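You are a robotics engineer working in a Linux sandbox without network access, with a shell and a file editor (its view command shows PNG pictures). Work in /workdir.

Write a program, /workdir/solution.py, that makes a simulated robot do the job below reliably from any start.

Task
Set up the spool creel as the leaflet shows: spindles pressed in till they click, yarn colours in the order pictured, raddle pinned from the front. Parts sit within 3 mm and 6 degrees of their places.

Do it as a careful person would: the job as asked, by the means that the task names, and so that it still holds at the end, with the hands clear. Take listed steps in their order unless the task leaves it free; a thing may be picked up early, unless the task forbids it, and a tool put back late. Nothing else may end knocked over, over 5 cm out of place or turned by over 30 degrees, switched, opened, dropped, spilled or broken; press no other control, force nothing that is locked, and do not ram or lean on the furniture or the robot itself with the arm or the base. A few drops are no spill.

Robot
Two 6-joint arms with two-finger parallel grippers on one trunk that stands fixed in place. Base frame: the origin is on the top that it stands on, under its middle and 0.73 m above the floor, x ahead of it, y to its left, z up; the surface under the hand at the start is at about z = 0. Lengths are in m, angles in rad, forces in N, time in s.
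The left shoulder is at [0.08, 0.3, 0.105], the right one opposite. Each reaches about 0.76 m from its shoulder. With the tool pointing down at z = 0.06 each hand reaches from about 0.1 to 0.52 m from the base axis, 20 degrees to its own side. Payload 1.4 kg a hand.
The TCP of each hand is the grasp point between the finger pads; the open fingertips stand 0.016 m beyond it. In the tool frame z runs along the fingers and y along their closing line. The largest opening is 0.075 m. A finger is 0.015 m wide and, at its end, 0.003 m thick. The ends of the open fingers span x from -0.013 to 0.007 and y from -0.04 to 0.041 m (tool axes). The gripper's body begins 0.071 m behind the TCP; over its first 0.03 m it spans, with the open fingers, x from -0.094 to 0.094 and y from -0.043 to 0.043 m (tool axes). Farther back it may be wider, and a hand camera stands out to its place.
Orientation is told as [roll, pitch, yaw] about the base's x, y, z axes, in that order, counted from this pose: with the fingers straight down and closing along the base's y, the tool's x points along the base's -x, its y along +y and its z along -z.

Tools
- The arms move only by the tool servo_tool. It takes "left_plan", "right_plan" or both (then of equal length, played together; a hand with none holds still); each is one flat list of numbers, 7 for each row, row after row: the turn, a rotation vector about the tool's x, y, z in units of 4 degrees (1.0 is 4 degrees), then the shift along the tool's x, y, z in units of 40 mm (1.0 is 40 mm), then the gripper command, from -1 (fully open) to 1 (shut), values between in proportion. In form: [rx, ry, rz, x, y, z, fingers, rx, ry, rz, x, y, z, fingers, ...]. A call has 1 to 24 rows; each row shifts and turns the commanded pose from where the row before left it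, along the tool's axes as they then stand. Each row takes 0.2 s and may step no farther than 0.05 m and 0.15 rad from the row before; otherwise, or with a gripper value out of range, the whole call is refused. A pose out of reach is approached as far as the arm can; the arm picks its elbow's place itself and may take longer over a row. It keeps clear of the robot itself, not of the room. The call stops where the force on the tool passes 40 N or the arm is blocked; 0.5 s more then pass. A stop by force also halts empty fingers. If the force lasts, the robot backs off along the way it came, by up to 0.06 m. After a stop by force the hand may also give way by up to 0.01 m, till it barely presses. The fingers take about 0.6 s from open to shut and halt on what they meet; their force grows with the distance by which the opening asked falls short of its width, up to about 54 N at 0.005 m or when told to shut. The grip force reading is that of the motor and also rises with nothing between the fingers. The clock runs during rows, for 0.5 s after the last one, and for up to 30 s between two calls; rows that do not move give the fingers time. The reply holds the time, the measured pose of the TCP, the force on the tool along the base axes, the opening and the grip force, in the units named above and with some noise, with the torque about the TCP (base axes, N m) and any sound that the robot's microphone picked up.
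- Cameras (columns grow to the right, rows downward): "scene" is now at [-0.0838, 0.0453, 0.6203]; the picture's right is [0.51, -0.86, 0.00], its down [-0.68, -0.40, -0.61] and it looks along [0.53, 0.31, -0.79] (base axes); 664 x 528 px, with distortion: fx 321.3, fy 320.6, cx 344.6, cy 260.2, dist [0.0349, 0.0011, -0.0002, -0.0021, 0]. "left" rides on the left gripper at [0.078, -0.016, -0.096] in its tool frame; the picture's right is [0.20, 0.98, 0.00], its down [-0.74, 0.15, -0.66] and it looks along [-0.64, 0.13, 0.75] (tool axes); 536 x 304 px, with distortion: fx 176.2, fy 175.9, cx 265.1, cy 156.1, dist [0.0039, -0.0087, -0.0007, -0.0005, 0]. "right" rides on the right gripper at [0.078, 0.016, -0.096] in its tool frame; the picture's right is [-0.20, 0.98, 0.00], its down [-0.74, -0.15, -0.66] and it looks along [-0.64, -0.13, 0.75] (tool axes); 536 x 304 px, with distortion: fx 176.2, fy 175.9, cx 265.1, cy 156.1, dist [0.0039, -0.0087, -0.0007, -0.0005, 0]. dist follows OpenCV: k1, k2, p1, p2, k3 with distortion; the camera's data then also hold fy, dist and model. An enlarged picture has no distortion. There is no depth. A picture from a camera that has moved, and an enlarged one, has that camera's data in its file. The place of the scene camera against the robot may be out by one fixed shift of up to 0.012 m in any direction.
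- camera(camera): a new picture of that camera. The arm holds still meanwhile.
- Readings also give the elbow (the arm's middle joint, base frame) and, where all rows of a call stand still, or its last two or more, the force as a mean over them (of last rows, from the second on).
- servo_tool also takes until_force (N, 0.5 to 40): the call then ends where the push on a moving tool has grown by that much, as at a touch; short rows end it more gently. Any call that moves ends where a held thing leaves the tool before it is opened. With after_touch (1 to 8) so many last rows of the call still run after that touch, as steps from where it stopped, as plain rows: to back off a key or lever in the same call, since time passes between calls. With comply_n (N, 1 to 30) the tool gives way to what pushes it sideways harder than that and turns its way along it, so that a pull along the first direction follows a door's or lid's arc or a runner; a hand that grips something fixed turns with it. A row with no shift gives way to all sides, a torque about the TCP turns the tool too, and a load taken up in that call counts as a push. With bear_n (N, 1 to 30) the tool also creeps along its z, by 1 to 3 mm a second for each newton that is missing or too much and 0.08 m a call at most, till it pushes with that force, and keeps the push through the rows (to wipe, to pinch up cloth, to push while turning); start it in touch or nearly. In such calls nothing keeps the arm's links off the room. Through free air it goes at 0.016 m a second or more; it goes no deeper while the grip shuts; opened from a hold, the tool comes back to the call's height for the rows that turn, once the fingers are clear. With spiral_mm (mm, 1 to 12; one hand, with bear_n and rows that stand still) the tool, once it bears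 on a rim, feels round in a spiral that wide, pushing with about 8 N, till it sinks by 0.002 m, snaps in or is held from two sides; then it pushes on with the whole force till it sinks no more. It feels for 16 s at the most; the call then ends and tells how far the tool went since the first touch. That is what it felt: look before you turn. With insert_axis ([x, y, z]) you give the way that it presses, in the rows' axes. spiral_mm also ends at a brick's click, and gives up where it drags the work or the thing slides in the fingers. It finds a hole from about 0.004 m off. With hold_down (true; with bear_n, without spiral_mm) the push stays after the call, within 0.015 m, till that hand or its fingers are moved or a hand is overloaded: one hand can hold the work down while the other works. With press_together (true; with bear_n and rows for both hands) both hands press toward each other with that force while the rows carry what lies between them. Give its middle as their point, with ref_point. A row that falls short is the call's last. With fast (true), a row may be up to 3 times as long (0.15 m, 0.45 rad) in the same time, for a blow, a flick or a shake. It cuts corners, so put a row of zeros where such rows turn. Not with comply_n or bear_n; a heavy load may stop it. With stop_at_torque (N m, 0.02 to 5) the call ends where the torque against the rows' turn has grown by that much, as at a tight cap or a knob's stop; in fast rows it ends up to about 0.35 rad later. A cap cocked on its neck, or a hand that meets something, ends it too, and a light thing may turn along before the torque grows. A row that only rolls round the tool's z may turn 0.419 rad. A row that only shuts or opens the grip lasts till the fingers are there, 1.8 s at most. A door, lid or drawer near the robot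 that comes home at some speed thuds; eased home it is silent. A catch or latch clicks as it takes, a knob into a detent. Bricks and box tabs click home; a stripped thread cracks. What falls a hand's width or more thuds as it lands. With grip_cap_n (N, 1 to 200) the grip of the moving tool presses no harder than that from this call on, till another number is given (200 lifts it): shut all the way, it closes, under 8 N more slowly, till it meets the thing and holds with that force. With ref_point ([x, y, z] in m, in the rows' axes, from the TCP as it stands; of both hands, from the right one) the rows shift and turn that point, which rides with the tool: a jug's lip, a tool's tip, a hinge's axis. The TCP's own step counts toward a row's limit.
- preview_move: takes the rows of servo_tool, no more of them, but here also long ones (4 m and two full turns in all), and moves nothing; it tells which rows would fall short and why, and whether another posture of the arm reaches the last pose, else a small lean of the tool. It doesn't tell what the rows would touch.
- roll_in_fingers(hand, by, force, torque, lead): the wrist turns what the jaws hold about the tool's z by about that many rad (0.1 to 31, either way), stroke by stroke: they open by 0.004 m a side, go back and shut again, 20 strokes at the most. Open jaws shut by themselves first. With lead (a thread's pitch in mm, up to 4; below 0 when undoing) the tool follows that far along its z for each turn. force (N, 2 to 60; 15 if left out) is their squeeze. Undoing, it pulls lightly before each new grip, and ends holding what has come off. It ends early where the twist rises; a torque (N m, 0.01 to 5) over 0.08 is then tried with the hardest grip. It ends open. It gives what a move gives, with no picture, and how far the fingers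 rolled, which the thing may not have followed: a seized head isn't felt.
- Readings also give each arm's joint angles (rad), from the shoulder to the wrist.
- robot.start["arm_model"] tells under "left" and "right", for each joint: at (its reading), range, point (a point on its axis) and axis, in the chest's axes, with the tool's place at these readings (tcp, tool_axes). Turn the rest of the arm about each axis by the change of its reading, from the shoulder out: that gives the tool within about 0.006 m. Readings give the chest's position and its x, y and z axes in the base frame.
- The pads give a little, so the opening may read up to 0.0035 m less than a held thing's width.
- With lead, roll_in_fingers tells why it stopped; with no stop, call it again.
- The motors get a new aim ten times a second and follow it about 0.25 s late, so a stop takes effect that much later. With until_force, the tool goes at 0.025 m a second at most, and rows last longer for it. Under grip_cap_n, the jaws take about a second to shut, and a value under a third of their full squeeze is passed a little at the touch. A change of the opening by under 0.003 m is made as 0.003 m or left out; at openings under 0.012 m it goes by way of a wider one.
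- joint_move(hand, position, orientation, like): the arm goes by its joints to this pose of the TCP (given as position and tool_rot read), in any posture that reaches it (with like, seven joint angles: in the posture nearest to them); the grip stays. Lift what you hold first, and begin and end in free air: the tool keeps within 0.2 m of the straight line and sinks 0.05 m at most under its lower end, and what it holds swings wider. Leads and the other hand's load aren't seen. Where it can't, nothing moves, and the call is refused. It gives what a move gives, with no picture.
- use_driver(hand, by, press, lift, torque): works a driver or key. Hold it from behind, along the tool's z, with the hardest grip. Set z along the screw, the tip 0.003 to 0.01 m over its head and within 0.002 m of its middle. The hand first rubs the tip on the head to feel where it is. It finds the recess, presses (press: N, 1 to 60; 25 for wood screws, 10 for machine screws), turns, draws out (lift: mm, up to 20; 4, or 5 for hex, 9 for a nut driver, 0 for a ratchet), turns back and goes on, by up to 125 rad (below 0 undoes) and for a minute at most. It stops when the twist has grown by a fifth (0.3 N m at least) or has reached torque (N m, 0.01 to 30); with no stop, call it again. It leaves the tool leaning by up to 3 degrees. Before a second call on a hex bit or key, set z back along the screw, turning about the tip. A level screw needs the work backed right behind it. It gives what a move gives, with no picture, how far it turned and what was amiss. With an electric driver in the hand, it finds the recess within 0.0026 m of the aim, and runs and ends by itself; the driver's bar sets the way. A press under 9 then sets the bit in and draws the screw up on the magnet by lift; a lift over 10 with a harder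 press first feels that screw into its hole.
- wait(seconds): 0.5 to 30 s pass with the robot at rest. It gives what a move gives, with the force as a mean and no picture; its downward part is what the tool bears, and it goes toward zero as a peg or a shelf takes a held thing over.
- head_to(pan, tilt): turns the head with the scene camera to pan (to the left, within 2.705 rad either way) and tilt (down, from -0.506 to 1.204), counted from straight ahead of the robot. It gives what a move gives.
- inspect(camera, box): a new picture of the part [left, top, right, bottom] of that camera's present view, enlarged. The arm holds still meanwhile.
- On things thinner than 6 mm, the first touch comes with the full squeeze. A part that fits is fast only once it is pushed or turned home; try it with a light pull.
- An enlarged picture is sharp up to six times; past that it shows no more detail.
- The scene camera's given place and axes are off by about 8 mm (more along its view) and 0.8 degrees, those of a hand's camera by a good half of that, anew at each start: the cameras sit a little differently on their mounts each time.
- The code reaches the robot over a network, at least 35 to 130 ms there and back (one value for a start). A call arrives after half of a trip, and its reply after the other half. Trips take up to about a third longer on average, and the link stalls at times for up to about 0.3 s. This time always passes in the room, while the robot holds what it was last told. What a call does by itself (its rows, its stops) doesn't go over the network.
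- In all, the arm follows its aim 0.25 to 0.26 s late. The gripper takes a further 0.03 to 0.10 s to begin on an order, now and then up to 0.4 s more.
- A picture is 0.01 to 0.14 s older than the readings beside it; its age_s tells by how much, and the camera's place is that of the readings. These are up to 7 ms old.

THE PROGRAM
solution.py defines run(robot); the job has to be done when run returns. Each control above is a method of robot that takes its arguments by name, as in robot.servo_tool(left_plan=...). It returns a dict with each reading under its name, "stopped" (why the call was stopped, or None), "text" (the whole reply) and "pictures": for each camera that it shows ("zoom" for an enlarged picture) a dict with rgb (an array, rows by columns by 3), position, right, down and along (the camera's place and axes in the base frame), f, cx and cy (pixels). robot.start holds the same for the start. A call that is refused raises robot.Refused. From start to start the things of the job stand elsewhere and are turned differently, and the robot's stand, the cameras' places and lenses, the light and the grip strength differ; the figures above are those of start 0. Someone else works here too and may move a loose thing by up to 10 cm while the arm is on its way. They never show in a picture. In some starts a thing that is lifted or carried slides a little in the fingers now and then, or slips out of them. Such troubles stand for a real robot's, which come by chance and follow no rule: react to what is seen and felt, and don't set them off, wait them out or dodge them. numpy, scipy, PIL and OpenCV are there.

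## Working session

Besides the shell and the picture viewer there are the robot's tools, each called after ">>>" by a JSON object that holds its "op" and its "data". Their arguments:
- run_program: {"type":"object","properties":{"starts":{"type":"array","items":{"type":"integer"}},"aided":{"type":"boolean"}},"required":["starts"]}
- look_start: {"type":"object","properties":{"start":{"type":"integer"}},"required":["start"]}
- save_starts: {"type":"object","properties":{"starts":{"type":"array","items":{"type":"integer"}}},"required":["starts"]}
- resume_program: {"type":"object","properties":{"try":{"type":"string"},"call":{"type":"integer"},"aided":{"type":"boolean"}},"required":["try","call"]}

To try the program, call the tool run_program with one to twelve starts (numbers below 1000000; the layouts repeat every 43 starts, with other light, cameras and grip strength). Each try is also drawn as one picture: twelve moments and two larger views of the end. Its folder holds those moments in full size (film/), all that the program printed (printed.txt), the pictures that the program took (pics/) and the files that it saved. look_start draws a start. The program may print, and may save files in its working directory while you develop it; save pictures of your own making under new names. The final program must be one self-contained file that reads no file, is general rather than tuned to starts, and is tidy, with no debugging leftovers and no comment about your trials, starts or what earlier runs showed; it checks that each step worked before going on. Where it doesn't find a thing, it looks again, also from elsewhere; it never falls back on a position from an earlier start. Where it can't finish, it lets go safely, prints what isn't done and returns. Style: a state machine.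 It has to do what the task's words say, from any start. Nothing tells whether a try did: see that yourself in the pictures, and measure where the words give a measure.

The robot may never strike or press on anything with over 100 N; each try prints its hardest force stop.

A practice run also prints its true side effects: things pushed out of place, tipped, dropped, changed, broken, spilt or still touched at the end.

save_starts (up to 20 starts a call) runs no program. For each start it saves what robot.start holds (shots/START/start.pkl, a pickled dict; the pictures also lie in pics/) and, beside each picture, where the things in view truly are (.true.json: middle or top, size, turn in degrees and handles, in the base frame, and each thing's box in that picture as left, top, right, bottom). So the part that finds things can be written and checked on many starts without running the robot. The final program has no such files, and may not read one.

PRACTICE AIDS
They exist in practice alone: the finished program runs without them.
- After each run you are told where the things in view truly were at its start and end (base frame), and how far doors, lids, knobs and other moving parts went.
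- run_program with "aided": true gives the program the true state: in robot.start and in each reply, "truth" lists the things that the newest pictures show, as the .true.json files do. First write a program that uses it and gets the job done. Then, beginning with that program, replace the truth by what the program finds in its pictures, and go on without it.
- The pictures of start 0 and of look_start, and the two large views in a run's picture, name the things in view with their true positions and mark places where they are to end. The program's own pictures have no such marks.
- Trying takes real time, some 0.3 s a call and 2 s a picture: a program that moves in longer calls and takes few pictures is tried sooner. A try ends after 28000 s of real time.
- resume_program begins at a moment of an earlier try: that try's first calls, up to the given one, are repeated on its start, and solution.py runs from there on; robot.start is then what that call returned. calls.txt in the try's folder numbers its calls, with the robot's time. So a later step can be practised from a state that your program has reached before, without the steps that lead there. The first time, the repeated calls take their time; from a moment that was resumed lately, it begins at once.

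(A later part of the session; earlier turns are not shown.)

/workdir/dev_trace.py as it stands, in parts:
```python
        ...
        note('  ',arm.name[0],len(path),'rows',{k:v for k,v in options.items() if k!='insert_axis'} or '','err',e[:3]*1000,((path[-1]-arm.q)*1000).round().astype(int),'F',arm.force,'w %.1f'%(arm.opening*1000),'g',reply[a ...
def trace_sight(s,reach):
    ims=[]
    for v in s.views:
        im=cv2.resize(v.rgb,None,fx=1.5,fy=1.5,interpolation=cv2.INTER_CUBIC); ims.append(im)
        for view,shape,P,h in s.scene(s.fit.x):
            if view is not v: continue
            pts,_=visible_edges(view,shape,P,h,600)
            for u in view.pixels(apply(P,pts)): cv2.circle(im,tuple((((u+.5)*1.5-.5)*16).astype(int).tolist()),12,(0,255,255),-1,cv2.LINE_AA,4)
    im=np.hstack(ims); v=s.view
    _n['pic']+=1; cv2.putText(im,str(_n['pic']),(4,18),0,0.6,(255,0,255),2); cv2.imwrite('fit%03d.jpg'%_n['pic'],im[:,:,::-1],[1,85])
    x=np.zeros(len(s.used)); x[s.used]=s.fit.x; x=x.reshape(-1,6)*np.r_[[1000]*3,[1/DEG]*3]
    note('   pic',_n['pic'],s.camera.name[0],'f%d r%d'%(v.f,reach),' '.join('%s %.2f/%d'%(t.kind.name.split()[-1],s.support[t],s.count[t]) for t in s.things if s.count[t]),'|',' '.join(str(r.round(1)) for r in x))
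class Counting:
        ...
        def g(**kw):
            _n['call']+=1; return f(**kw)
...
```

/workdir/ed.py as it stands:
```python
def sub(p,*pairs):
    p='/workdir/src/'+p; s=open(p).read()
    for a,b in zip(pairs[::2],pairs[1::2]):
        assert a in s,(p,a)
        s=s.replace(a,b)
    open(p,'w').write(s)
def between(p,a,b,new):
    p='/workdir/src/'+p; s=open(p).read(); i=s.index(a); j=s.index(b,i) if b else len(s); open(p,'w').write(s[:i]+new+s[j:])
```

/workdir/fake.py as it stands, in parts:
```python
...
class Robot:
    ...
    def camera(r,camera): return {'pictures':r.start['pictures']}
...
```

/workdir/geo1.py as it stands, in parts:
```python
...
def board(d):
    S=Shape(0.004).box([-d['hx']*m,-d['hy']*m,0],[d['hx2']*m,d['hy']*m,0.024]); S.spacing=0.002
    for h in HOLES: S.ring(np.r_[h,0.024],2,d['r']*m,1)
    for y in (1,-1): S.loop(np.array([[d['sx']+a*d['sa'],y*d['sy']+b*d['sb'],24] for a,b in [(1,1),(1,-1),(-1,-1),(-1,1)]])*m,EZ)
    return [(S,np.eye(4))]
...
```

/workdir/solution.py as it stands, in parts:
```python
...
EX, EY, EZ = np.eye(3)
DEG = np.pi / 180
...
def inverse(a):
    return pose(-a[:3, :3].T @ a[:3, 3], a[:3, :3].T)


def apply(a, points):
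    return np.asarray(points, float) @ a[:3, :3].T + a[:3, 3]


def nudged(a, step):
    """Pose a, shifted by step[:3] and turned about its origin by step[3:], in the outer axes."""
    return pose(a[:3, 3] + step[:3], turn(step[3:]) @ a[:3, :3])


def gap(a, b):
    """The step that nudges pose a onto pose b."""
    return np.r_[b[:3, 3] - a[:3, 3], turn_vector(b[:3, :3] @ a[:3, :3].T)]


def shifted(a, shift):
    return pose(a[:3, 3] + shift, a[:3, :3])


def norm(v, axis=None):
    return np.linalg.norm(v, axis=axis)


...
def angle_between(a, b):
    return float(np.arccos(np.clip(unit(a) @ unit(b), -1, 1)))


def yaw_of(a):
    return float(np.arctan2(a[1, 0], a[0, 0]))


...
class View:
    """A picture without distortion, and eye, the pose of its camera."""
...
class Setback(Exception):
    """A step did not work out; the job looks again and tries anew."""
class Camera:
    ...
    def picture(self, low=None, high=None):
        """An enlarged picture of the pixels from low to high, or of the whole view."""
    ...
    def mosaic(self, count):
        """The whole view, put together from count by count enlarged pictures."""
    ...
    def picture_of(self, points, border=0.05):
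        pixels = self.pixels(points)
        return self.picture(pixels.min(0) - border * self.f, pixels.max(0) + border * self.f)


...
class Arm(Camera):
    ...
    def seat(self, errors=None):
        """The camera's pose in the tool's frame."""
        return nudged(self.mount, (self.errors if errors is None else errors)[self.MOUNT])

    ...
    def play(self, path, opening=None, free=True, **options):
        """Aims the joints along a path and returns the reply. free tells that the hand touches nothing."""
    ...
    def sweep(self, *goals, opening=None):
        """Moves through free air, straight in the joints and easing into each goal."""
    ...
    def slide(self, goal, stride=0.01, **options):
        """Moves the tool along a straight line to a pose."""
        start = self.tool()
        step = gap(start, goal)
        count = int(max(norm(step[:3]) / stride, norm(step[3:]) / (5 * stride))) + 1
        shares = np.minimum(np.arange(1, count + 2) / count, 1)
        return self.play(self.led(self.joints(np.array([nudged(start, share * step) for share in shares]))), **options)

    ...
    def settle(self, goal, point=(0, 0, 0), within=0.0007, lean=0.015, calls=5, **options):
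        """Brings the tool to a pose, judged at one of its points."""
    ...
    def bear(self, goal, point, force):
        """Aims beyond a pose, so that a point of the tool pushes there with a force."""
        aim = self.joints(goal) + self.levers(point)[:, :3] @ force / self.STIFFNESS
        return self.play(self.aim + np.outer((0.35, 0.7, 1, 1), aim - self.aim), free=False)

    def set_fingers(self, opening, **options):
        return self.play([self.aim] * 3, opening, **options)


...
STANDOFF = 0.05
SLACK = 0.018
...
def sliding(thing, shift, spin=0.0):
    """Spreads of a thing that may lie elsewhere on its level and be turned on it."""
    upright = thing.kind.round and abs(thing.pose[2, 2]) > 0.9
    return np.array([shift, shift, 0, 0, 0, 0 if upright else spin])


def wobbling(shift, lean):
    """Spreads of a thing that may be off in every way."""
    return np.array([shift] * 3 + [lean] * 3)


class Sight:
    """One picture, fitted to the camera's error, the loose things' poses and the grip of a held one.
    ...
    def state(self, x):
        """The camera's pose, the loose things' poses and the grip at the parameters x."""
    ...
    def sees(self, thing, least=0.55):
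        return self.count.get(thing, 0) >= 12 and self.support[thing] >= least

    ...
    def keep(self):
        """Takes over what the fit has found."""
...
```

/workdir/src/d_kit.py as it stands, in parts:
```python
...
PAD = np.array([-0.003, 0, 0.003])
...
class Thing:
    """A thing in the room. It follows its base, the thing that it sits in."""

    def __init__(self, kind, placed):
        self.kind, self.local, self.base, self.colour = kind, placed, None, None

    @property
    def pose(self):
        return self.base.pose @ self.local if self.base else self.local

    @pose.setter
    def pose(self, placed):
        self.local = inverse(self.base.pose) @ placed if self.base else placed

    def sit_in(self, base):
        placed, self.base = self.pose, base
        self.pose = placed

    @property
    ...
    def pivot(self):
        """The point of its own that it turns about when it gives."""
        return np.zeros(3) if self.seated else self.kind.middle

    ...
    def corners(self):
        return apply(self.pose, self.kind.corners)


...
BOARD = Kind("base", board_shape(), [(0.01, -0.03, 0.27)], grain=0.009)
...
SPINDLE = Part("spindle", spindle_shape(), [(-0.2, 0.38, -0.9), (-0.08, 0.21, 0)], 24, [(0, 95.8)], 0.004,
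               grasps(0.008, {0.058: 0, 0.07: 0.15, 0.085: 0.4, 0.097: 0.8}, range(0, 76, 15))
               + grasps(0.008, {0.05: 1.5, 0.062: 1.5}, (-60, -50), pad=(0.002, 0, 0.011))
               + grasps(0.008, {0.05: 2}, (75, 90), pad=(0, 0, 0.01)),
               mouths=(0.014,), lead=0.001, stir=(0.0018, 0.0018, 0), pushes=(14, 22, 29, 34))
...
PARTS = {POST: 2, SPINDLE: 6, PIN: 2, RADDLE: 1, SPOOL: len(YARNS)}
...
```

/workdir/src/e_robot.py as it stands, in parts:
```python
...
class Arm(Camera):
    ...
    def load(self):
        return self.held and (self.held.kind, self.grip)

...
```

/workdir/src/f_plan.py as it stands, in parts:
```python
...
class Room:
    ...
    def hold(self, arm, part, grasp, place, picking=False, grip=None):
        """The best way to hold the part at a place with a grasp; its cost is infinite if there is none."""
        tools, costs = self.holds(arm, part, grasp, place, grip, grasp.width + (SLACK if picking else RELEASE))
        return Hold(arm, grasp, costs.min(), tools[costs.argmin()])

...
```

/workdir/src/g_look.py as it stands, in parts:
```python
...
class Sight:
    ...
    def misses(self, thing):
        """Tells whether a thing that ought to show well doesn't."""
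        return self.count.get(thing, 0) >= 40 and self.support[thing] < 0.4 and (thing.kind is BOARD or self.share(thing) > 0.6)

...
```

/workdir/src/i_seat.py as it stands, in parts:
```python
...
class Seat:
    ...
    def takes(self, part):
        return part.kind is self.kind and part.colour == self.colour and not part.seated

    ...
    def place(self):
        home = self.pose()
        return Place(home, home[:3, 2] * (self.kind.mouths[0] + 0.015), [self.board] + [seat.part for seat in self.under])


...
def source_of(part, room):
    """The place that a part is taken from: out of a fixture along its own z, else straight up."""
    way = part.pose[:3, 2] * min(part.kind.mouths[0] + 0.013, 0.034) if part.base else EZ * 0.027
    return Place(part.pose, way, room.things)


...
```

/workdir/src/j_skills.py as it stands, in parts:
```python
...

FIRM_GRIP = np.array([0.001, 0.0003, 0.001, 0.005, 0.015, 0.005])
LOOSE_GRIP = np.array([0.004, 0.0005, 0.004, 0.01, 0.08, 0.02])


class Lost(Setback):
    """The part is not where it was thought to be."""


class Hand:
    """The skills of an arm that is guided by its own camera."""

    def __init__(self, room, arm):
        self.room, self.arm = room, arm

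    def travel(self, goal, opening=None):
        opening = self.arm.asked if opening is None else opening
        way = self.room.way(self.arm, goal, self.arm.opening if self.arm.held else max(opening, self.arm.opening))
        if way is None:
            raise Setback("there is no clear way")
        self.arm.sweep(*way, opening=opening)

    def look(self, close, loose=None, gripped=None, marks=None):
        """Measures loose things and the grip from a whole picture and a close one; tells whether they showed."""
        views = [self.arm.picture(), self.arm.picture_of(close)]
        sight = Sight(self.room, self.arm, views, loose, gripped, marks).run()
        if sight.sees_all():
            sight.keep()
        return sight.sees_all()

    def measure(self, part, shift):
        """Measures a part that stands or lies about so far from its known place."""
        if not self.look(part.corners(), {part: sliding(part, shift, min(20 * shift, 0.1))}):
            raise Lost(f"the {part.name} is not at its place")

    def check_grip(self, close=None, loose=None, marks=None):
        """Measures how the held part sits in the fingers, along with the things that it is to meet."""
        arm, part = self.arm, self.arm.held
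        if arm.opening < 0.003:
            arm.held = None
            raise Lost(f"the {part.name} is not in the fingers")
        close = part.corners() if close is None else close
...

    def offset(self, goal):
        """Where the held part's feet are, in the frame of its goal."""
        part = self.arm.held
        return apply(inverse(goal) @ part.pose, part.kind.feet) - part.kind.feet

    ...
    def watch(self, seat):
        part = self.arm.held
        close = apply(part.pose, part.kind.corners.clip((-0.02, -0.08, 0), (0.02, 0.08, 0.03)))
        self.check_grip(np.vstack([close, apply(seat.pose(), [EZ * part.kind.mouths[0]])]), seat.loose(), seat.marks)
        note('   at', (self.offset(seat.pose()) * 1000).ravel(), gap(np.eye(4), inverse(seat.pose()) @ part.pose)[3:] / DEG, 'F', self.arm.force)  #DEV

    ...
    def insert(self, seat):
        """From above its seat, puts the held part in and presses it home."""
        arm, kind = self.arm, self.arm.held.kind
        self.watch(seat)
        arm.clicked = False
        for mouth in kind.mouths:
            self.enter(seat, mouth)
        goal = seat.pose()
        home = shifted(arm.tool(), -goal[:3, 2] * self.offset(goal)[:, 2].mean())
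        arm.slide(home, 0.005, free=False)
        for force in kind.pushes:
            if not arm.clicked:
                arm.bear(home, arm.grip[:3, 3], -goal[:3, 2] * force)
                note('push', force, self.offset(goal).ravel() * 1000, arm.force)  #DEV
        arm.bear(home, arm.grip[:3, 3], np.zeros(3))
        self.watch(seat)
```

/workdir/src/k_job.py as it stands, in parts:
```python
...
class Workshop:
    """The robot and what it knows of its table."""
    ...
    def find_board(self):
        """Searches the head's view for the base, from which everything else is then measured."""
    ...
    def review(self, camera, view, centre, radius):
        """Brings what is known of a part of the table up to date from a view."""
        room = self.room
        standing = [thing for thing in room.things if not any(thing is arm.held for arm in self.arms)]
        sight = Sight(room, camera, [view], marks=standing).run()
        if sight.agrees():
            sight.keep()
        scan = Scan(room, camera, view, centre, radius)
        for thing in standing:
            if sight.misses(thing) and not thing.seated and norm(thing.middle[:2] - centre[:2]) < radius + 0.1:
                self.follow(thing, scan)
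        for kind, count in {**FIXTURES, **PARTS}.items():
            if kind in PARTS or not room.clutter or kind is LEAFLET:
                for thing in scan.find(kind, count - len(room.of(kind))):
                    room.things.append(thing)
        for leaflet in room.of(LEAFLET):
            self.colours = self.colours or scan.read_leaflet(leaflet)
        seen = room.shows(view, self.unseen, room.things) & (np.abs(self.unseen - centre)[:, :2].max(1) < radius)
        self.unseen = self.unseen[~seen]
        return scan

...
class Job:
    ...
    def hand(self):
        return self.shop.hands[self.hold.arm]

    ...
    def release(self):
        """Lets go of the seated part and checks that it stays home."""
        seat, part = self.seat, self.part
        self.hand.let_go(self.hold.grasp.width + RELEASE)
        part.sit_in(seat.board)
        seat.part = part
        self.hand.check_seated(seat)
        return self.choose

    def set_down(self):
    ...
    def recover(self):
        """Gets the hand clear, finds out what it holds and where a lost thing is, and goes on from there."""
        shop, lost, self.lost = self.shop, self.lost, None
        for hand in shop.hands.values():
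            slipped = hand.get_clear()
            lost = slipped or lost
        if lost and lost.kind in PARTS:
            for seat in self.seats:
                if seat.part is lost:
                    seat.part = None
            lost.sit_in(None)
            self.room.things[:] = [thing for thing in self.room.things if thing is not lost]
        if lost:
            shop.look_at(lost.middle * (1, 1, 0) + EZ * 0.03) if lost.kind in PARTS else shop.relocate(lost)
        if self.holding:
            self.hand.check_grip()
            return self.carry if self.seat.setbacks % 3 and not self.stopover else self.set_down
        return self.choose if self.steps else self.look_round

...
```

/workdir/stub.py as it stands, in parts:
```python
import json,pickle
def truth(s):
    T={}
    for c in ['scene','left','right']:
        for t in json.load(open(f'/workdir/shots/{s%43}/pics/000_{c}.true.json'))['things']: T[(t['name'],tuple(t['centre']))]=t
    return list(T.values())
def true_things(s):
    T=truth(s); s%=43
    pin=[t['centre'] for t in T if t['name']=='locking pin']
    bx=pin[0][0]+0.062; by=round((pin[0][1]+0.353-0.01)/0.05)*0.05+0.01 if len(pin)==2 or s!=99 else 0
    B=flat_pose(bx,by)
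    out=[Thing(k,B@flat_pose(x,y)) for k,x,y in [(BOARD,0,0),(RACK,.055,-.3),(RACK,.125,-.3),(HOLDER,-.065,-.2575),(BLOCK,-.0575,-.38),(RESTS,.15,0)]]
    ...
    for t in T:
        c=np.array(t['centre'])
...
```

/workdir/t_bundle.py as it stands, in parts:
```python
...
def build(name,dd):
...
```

```bash
cd /workdir; python3 - <<'E'
from ed import *
between('j_skills.py','FIRM_GRIP =','    def offset(','''FIRM_GRIP = np.array([0.001, 0.0003, 0.001, 0.005, 0.015, 0.005])
LOOSE_GRIP = np.array([0.004, 0.0005, 0.004, 0.01, 0.08, 0.02])
SLIPPED_GRIP = np.array([0.008, 0.0005, 0.012, 0.015, 0.25, 0.03])


class Hand:
    """The skills of an arm that is guided by its own camera. refuge is the last pose at which it was clear."""

    def __init__(self, room, arm):
        self.room, self.arm, self.refuge = room, arm, None

    def travel(self, goal, opening=None):
        arm = self.arm
        opening = arm.asked if opening is None else opening
        way = self.room.way(arm, goal, arm.opening if arm.held else max(opening, arm.opening))
        if way is None:
            raise Setback("there is no clear way")
        self.refuge = None
        arm.sweep(*way, opening=opening)
        self.refuge = arm.tool()

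    def get_clear(self):
        """Backs out of whatever the hand has got into; returns the part that has left its fingers, if one has."""
        arm, slipped = self.arm, None
        if arm.held:
            arm.set_fingers(0, free=False)
            if arm.opening < 0.003:
                slipped, arm.held = arm.held, None
        if self.refuge is not None and norm(gap(arm.tool(), self.refuge)[:3]) > 0.004:
            arm.slide(self.refuge, 0.005)
        return slipped

    def views(self, close):
        return [self.arm.picture(), self.arm.picture_of(close)]

    def measure(self, part, shifts, near=()):
        """Measures a part that stands or lies up to about so far from its known place, and those near it."""
        views = self.views(part.corners())
        for shift in shifts:
            loose = {thing: sliding(thing, shift, min(20 * shift, 0.15)) for thing in (part, *near)}
            sight = Sight(self.room, self.arm, views, loose).run()
            missed = [thing for thing in near if sight.misses(thing)] if sight.sees(part) else [part]
            if not missed:
                sight.keep()
                return sight
        raise Lost(missed[0])

    def size_up(self, part):
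        """Measures a part and its neighbours before the fingers go between them."""
        near = [thing for thing in self.room.things
                if thing is not part and thing.kind in PARTS and not thing.base and norm(thing.middle - part.middle) < 0.16]
        self.measure(part, (0.003, 0.01), near)

    def check_grip(self, close=None, loose=None, board=None):
        """Measures how the held part sits in the fingers, along with the things on the base that it is to meet."""
        arm, part, loose = self.arm, self.arm.held, loose or {}
        if arm.opening < 0.003:
            raise Lost(part)
        views = self.views(part.corners() if close is None else close)
        for grip in (FIRM_GRIP, LOOSE_GRIP, SLIPPED_GRIP):
            sight = Sight(self.room, arm, views, loose, grip, board and [board]).run()
            if board and sight.misses(board):
                raise Lost(board)
            if sight.sees(part):
                return sight.keep()
        raise Setback(f"the {part.name} doesn't show in the fingers")

    def grasp(self, part, grasp, source):
        """From the standoff, closes on the part and takes it out of its place."""
        arm, tool = self.arm, grasp.tool
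        arm.settle(part.pose @ tool @ pose(-EZ * 0.022), within=0.002, calls=2)
        self.measure(part, (0.001, 0.004))
        for _ in range(4):
            arm.settle(part.pose @ tool, PAD, 0.001, calls=3)
            self.measure(part, (0.001, 0.004))
            miss = gap(pose(PAD), inverse(arm.tool()) @ part.pose @ tool @ pose(PAD))
            if norm(miss[:3]) < 0.0015 and norm(miss[3:]) < 0.03:
                break
        note('pre-close', miss * 1000)  #DEV
        arm.set_fingers(0, free=False, grip_cap_n=part.kind.squeeze)
        if not -0.005 < arm.opening - grasp.width < 0.002:
            self.let_go(grasp.width + SLACK)
            raise Lost(part)
        part.sit_in(None)
        arm.held, arm.grip = part, nudged(pose(PAD), miss * (1, 0, 1, 0, 1, 0)) @ pose(-PAD) @ inverse(tool)
        g0 = arm.grip  #DEV
        self.refuge = shifted(arm.tool(), source.way)
        if arm.slide(self.refuge, 0.005)["stopped"]:
            raise Setback(f"the {part.name} doesn't come free")
        self.check_grip()
        note('grip off', gap(g0, arm.grip) * 1000, 'w', arm.opening * 1000)  #DEV

    def let_go(self, opening):
        """Opens the fingers and backs them off."""
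        self.arm.set_fingers(opening)
        self.arm.held, self.refuge = None, self.arm.tool() @ pose(-EZ * STANDOFF)
        self.arm.slide(self.refuge)

    def set_down(self, goal, opening):
        """Lowers the held part onto the table at a pose and lets go of it."""
        arm, part = self.arm, self.arm.held
        self.check_grip()
        arm.settle(shifted(goal, EZ * 0.005) @ inverse(arm.grip), part.kind.middle @ arm.grip[:3, :3].T + arm.grip[:3, 3], 0.002)
        arm.slide(shifted(arm.tool(), -EZ * 0.008), 0.002, free=False)
        arm.play([arm.q] * 2, free=False)
        self.let_go(opening)
        part.pose = goal
        self.measure(part, (0.003, 0.01))

''')
sub('j_skills.py',"seat.loose(), seat.marks)","seat.loose(), seat.board)",
'''        arm.bear(home, arm.grip[:3, 3], np.zeros(3))
        self.watch(seat)
''','''        arm.bear(home, arm.grip[:3, 3], np.zeros(3))
        if not arm.clicked:
            self.watch(seat)
            if kind is SPINDLE or self.offset(seat.pose())[:, 2].max() > 0.004:
                raise Setback(f"the {arm.held.name} doesn't go home")

    def check_seated(self, seat, part):
        """Measures a part that has been let go; tells whether it is home."""
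        views = self.views(part.corners())
        for shift in (0.001, 0.004):
            spreads = wobbling(shift, 20 * shift) * np.r_[1, 1, 1, 1 - part.kind.round * np.abs(part.pose[:3, 2]).round()]
            sight = Sight(self.room, self.arm, views, {part: spreads}, marks=[seat.board]).run()
            if sight.sees(part):
                sight.keep()
                miss = apply(inverse(seat.pose()) @ part.pose, part.kind.feet) - part.kind.feet
                note('FINAL', part.name, miss.ravel() * 1000, gap(seat.pose(), part.pose)[3:] / DEG)  #DEV
                return np.abs(miss).max() < 0.003 and angle_between(part.pose[:3, 2], seat.pose()[:3, 2]) < 5 * DEG
        raise Lost(part)
''')
sub('k_job.py','''        part.sit_in(seat.board)
        seat.part = part
        self.hand.check_seated(seat)
''','''        part.sit_in(seat.board)
        if not self.hand.check_seated(seat, part):
            raise Setback(f"the {part.name} is not home")
        seat.part, part.home = part, True
''','''            for seat in self.seats:
                if seat.part is lost:
                    seat.part = None
            lost.sit_in(None)
''','''            lost.sit_in(None)
''','''        if lost and lost.kind in PARTS:
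''','''        if lost and lost.kind in PARTS and not lost.home:
''',"not thing.seated and norm","not thing.home and norm")
sub('d_kit.py','''        self.kind, self.local, self.base, self.colour = kind, placed, None, None
''','''        self.kind, self.local, self.base, self.colour, self.home = kind, placed, None, None, False
''','''    @property
    def seated(self):
        return self.base is not None and self.base.kind is BOARD

''','',"np.zeros(3) if self.seated else","np.zeros(3) if self.home else")
sub('i_seat.py',"not part.seated","not part.home","min(part.kind.mouths[0] + 0.013, 0.034)","(part.kind.mouths[0] + 0.01)")
E
cat > build.sh <<'E'
#!/bin/bash
# build.sh [exp.py]  -> dev solution;  build.sh final -> clean solution
cd /workdir
if [ "$1" = final ]; then cat src/header.py src/[a-k]_*.py | grep -v '#DEV$' > solution.py
else cat src/[a-k]_*.py dev_trace.py $1 > solution.py; fi
python3 -m py_compile solution.py
E
python3 - <<'E'
s=open('/workdir/dev_trace.py').read()
s=s.replace("def trace_sight(s,reach):\n","def trace_sight(s,reach):\n    if not s.marks and len(s.views)==1: return\n")
s=s.replace("im=cv2.resize(v.rgb,None,fx=1.5,fy=1.5,interpolation=cv2.INTER_CUBIC); ims.append(im)","k=1.5 if v.size[0]<700 else 1; im=cv2.resize(v.rgb,None,fx=k,fy=k,interpolation=cv2.INTER_CUBIC); ims.append(im)").replace("(u+.5)*1.5","(u+.5)*k")
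s+='''
def trace_found(t,q): note('FOUND' if q>0.62 else '   found?',t.name,'%.2f'%q,(t.middle*1000).round(),'yaw %.0f'%(yaw_of(t.pose)/DEG),'lying'*bool(abs(t.pose[2,2])<.5),'in '+t.base.name if t.base else '')
def describe(g):
    z=g.tool[:3,2]; ax=g.tool[:3,0]
    return 'tilt %.0f w%.0f at %s'%(np.degrees(np.arctan2(-g.tool[2,0],-g.tool[2,2])),g.width*1000,(apply(g.tool,PAD)*1000).round())
def _named(): return {id(v):k for k,v in globals().items() if isinstance(v,(Kind,type))}
def save_job(job,state):
    names=_named()
    class P(pickle.Pickler):
        def persistent_id(s,o): return 'ROBOT' if o is job.robot else names.get(id(o))
    with open('ck%04d.pkl'%_n['call'],'wb') as f: P(f).dump((job,state.__name__,dict(_n)))
def load_job(path,robot):
    class U(pickle.Unpickler):
        def persistent_load(s,k): return robot if k=='ROBOT' else globals()[k]
    return U(open(path,'rb')).load()
STOP=lambda job,state: False
class Stop(BaseException): pass
def trace_state(job,state):
    note('STATE',state.__name__,'cpu %.0f'%time.process_time())
    if state.__name__ in('choose','recover','insert','carry'): save_job(job,state)
    if STOP(job,state): raise Stop()
RESUME=None; PREPARE=lambda job: None
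def run(robot):
    robot=Counting(robot)
    if RESUME:
        import glob
        job,name,n=load_job(glob.glob('/workdir/runs/%s*/ck%04d.pkl'%RESUME)[0],robot); _n['call']=n['call']; state=getattr(job,name)
        if job.hold: job.hold=job.hold._replace(grasp=min(job.part.kind.grasps,key=lambda g:np.abs(g.tool-job.hold.grasp.tool).sum()))
        PREPARE(job)
    else: job=Job(robot); state=job.survey
    try: job.run(state)
    except Stop: print('stopped for practice')
    except Exception:
        import traceback; note(traceback.format_exc()); print(traceback.format_exc()[-1500:])
'''
open('/workdir/dev_trace.py','w').write(s)
E
./build.sh; cat > t_survey.py <<'E'
import sys,os
os.chdir('/tmp'); exec(open('/workdir/solution.py').read()); exec(open('/workdir/stub.py').read())
def note(*a): print(*a) if a[0] in('FOUND','   found?','leaflet') and '-v' in sys.argv else None
class R: pass
ims=[]
for s in [int(a) for a in sys.argv[1:] if a[0]!='-']:
    r=R(); r.start=pickle.load(open(f'/workdir/shots/{s}/start.pkl','rb')); w=Workshop(r)
    rgb,f,c,eye,qs=pickle.load(open(f'/workdir/runs/039_start{s}/mosaic.pkl','rb'))
    for a,q in zip(w.arms,qs): a.q=q
    w.head.mosaic=lambda n: View(rgb,f,c,eye); t0=time.time(); w.find_board(); B,T=true_things(s)
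    print(s,'%.0fs'%(time.time()-t0),w.colours,dict(collections.Counter(t.kind.name for t in w.room.things)),'unseen',len(w.unseen))
    M=B@inverse(w.board.pose)
    print('   ',' '.join('%.1f'%min([norm(apply(M,t.middle)-u.middle)*1000 for u in T if u.kind is t.kind]+[99]) for t in w.room.things))
    h=(w.room.clutter.distances==0).sum(-1)[::-1,::-1]; im=cv2.cvtColor(cv2.resize(np.uint8(h*10),None,fx=3,fy=3,interpolation=0),cv2.COLOR_GRAY2BGR)
    px=lambda p:tuple(int(v) for v in (np.array(h.shape)*3-(p-w.room.clutter.origin)[:2]*300)[::-1])
    for t in w.room.things: cv2.circle(im,px(t.middle),3,(0,255,0),-1)
    for p in w.unseen: cv2.circle(im,px(p),1,(0,0,255),-1)
    ims.append(im)
cv2.imwrite('/workdir/view/a.png',np.hstack(ims))
E
python3 t_survey.py 36 15 5
```

```text
Traceback (most recent call last):
  File "/workdir/t_survey.py", line 10, in <module>
    w.head.mosaic=lambda n: View(rgb,f,c,eye); t0=time.time(); w.find_board(); B,T=true_things(s)
                                                                                   ~~~~~~~~~~~^^^
  File "<string>", line 17, in true_things
TypeError: Thing.__init__() takes 3 positional arguments but 4 were given
```

```bash
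cd /workdir; ls; wc -l src/*; cat build.sh; cat dev_trace.py
```

```text
__pycache__
an4.py
an8.py
an9.py
build.sh
bundle.pkl
cal0.pkl
cal0.py
cal1.py
cal2.py
dev0.py
dev1.py
dev_trace.py
ed.py
exp1.py
exp10.py
exp11.py
exp2.py
exp3.py
exp4.py
exp5.py
exp6.py
exp7.py
exp8.py
exp9.py
exp_common.py
fake.py
geo0.py
geo1.py
geo2.py
geo3.py
geo4.py
geo5.py
geo6.py
kin.py
lg.sh
o1.py
pics
runs
sh.py
shots
solution.py
src
src_bak1
start0
stub.py
t_bundle.py
t_cal.py
t_ekf.py
t_find.py
t_leaf.py
t_pin.py
t_plan.py
t_survey.py
t_tint.py
tools.py
view
views.pkl
   207 src/a_geom.py
   122 src/b_body.py
   143 src/c_vision.py
   224 src/d_kit.py
   265 src/e_robot.py
   168 src/f_plan.py
   118 src/g_look.py
   196 src/h_find.py
    68 src/i_seat.py
   194 src/j_skills.py
   391 src/k_job.py
  2096 total
#!/bin/bash
# build.sh [exp.py]  -> dev solution;  build.sh final -> clean solution
cd /workdir
if [ "$1" = final ]; then cat src/header.py src/[a-k]_*.py | grep -v '#DEV$' > solution.py
else cat src/[a-k]_*.py dev_trace.py $1 > solution.py; fi
python3 -m py_compile solution.py
import sys, os, time, pickle
np.set_printoptions(precision=2,suppress=True,linewidth=200)
_log=open('out.txt','w',buffering=1); _n={'pic':0,'call':0,'t':0}
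def note(*a): print('[%d %.0fs]'%(_n['call'],_n['t']),*a,file=_log)
def trace_call(arm,path,options,reply):
    _n['t']=reply['t']
    e=gap(tool_pose(path[-1]),arm.read)
    extra={k:v for k,v in reply.items() if not k.startswith(('left_','right_','chest','head')) and k not in('t','text','pictures','stopped') and 'allow' not in k and 'stops' not in k}
    if options or reply['stopped'] or extra or VERBOSE:
        note('  ',arm.name[0],len(path),'rows',{k:v for k,v in options.items() if k!='insert_axis'} or '','err',e[:3]*1000,((path[-1]-arm.q)*1000).round().astype(int),'F',arm.force,'w %.1f'%(arm.opening*1000),'g',reply[arm.name+'_grasp_force'],(reply['stopped'] or '')[:90].replace('stopped in row','').replace('; the commanded pose is',''),list(extra.values()) or '')
def trace_sight(s,reach):
    if not s.marks and len(s.views)==1: return
    ims=[]
    for v in s.views:
        k=1.5 if v.size[0]<700 else 1; im=cv2.resize(v.rgb,None,fx=k,fy=k,interpolation=cv2.INTER_CUBIC); ims.append(im)
        for view,shape,P,h in s.scene(s.fit.x):
            if view is not v: continue
            pts,_=visible_edges(view,shape,P,h,600)
            for u in view.pixels(apply(P,pts)): cv2.circle(im,tuple((((u+.5)*k-.5)*16).astype(int).tolist()),12,(0,255,255),-1,cv2.LINE_AA,4)
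    im=np.hstack(ims); v=s.view
    _n['pic']+=1; cv2.putText(im,str(_n['pic']),(4,18),0,0.6,(255,0,255),2); cv2.imwrite('fit%03d.jpg'%_n['pic'],im[:,:,::-1],[1,85])
    x=np.zeros(len(s.used)); x[s.used]=s.fit.x; x=x.reshape(-1,6)*np.r_[[1000]*3,[1/DEG]*3]
    note('   pic',_n['pic'],s.camera.name[0],'f%d r%d'%(v.f,reach),' '.join('%s %.2f/%d'%(t.kind.name.split()[-1],s.support[t],s.count[t]) for t in s.things if s.count[t]),'|',' '.join(str(r.round(1)) for r in x))
class Counting:
    def __init__(s,r): s._r=r; s.start=r.start; s.Refused=r.Refused
    def __getattr__(s,k):
        f=getattr(s._r,k)
        def g(**kw):
            _n['call']+=1; return f(**kw)
        return g
VERBOSE=False
START=int(os.getcwd().split('start')[-1].split('_')[0]) if 'start' in os.getcwd() else 0

def trace_found(t,q): note('FOUND' if q>0.62 else '   found?',t.name,'%.2f'%q,(t.middle*1000).round(),'yaw %.0f'%(yaw_of(t.pose)/DEG),'lying'*bool(abs(t.pose[2,2])<.5),'in '+t.base.name if t.base else '')
def describe(g):
    z=g.tool[:3,2]; ax=g.tool[:3,0]
    return 'tilt %.0f w%.0f at %s'%(np.degrees(np.arctan2(-g.tool[2,0],-g.tool[2,2])),g.width*1000,(apply(g.tool,PAD)*1000).round())
def _named(): return {id(v):k for k,v in globals().items() if isinstance(v,(Kind,type))}
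def save_job(job,state):
    names=_named()
    class P(pickle.Pickler):
        def persistent_id(s,o): return 'ROBOT' if o is job.robot else names.get(id(o))
    with open('ck%04d.pkl'%_n['call'],'wb') as f: P(f).dump((job,state.__name__,dict(_n)))
def load_job(path,robot):
    class U(pickle.Unpickler):
        def persistent_load(s,k): return robot if k=='ROBOT' else globals()[k]
    return U(open(path,'rb')).load()
STOP=lambda job,state: False
class Stop(BaseException): pass
def trace_state(job,state):
    note('STATE',state.__name__,'cpu %.0f'%time.process_time())
    if state.__name__ in('choose','recover','insert','carry'): save_job(job,state)
    if STOP(job,state): raise Stop()
RESUME=None; PREPARE=lambda job: None
def run(robot):
    robot=Counting(robot)
    if RESUME:
        import glob
        job,name,n=load_job(glob.glob('/workdir/runs/%s*/ck%04d.pkl'%RESUME)[0],robot); _n['call']=n['call']; state=getattr(job,name)
        if job.hold: job.hold=job.hold._replace(grasp=min(job.part.kind.grasps,key=lambda g:np.abs(g.tool-job.hold.grasp.tool).sum()))
        PREPARE(job)
    else: job=Job(robot); state=job.survey
    try: job.run(state)
    except Stop: print('stopped for practice')
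    except Exception:
        import traceback; note(traceback.format_exc()); print(traceback.format_exc()[-1500:])
```

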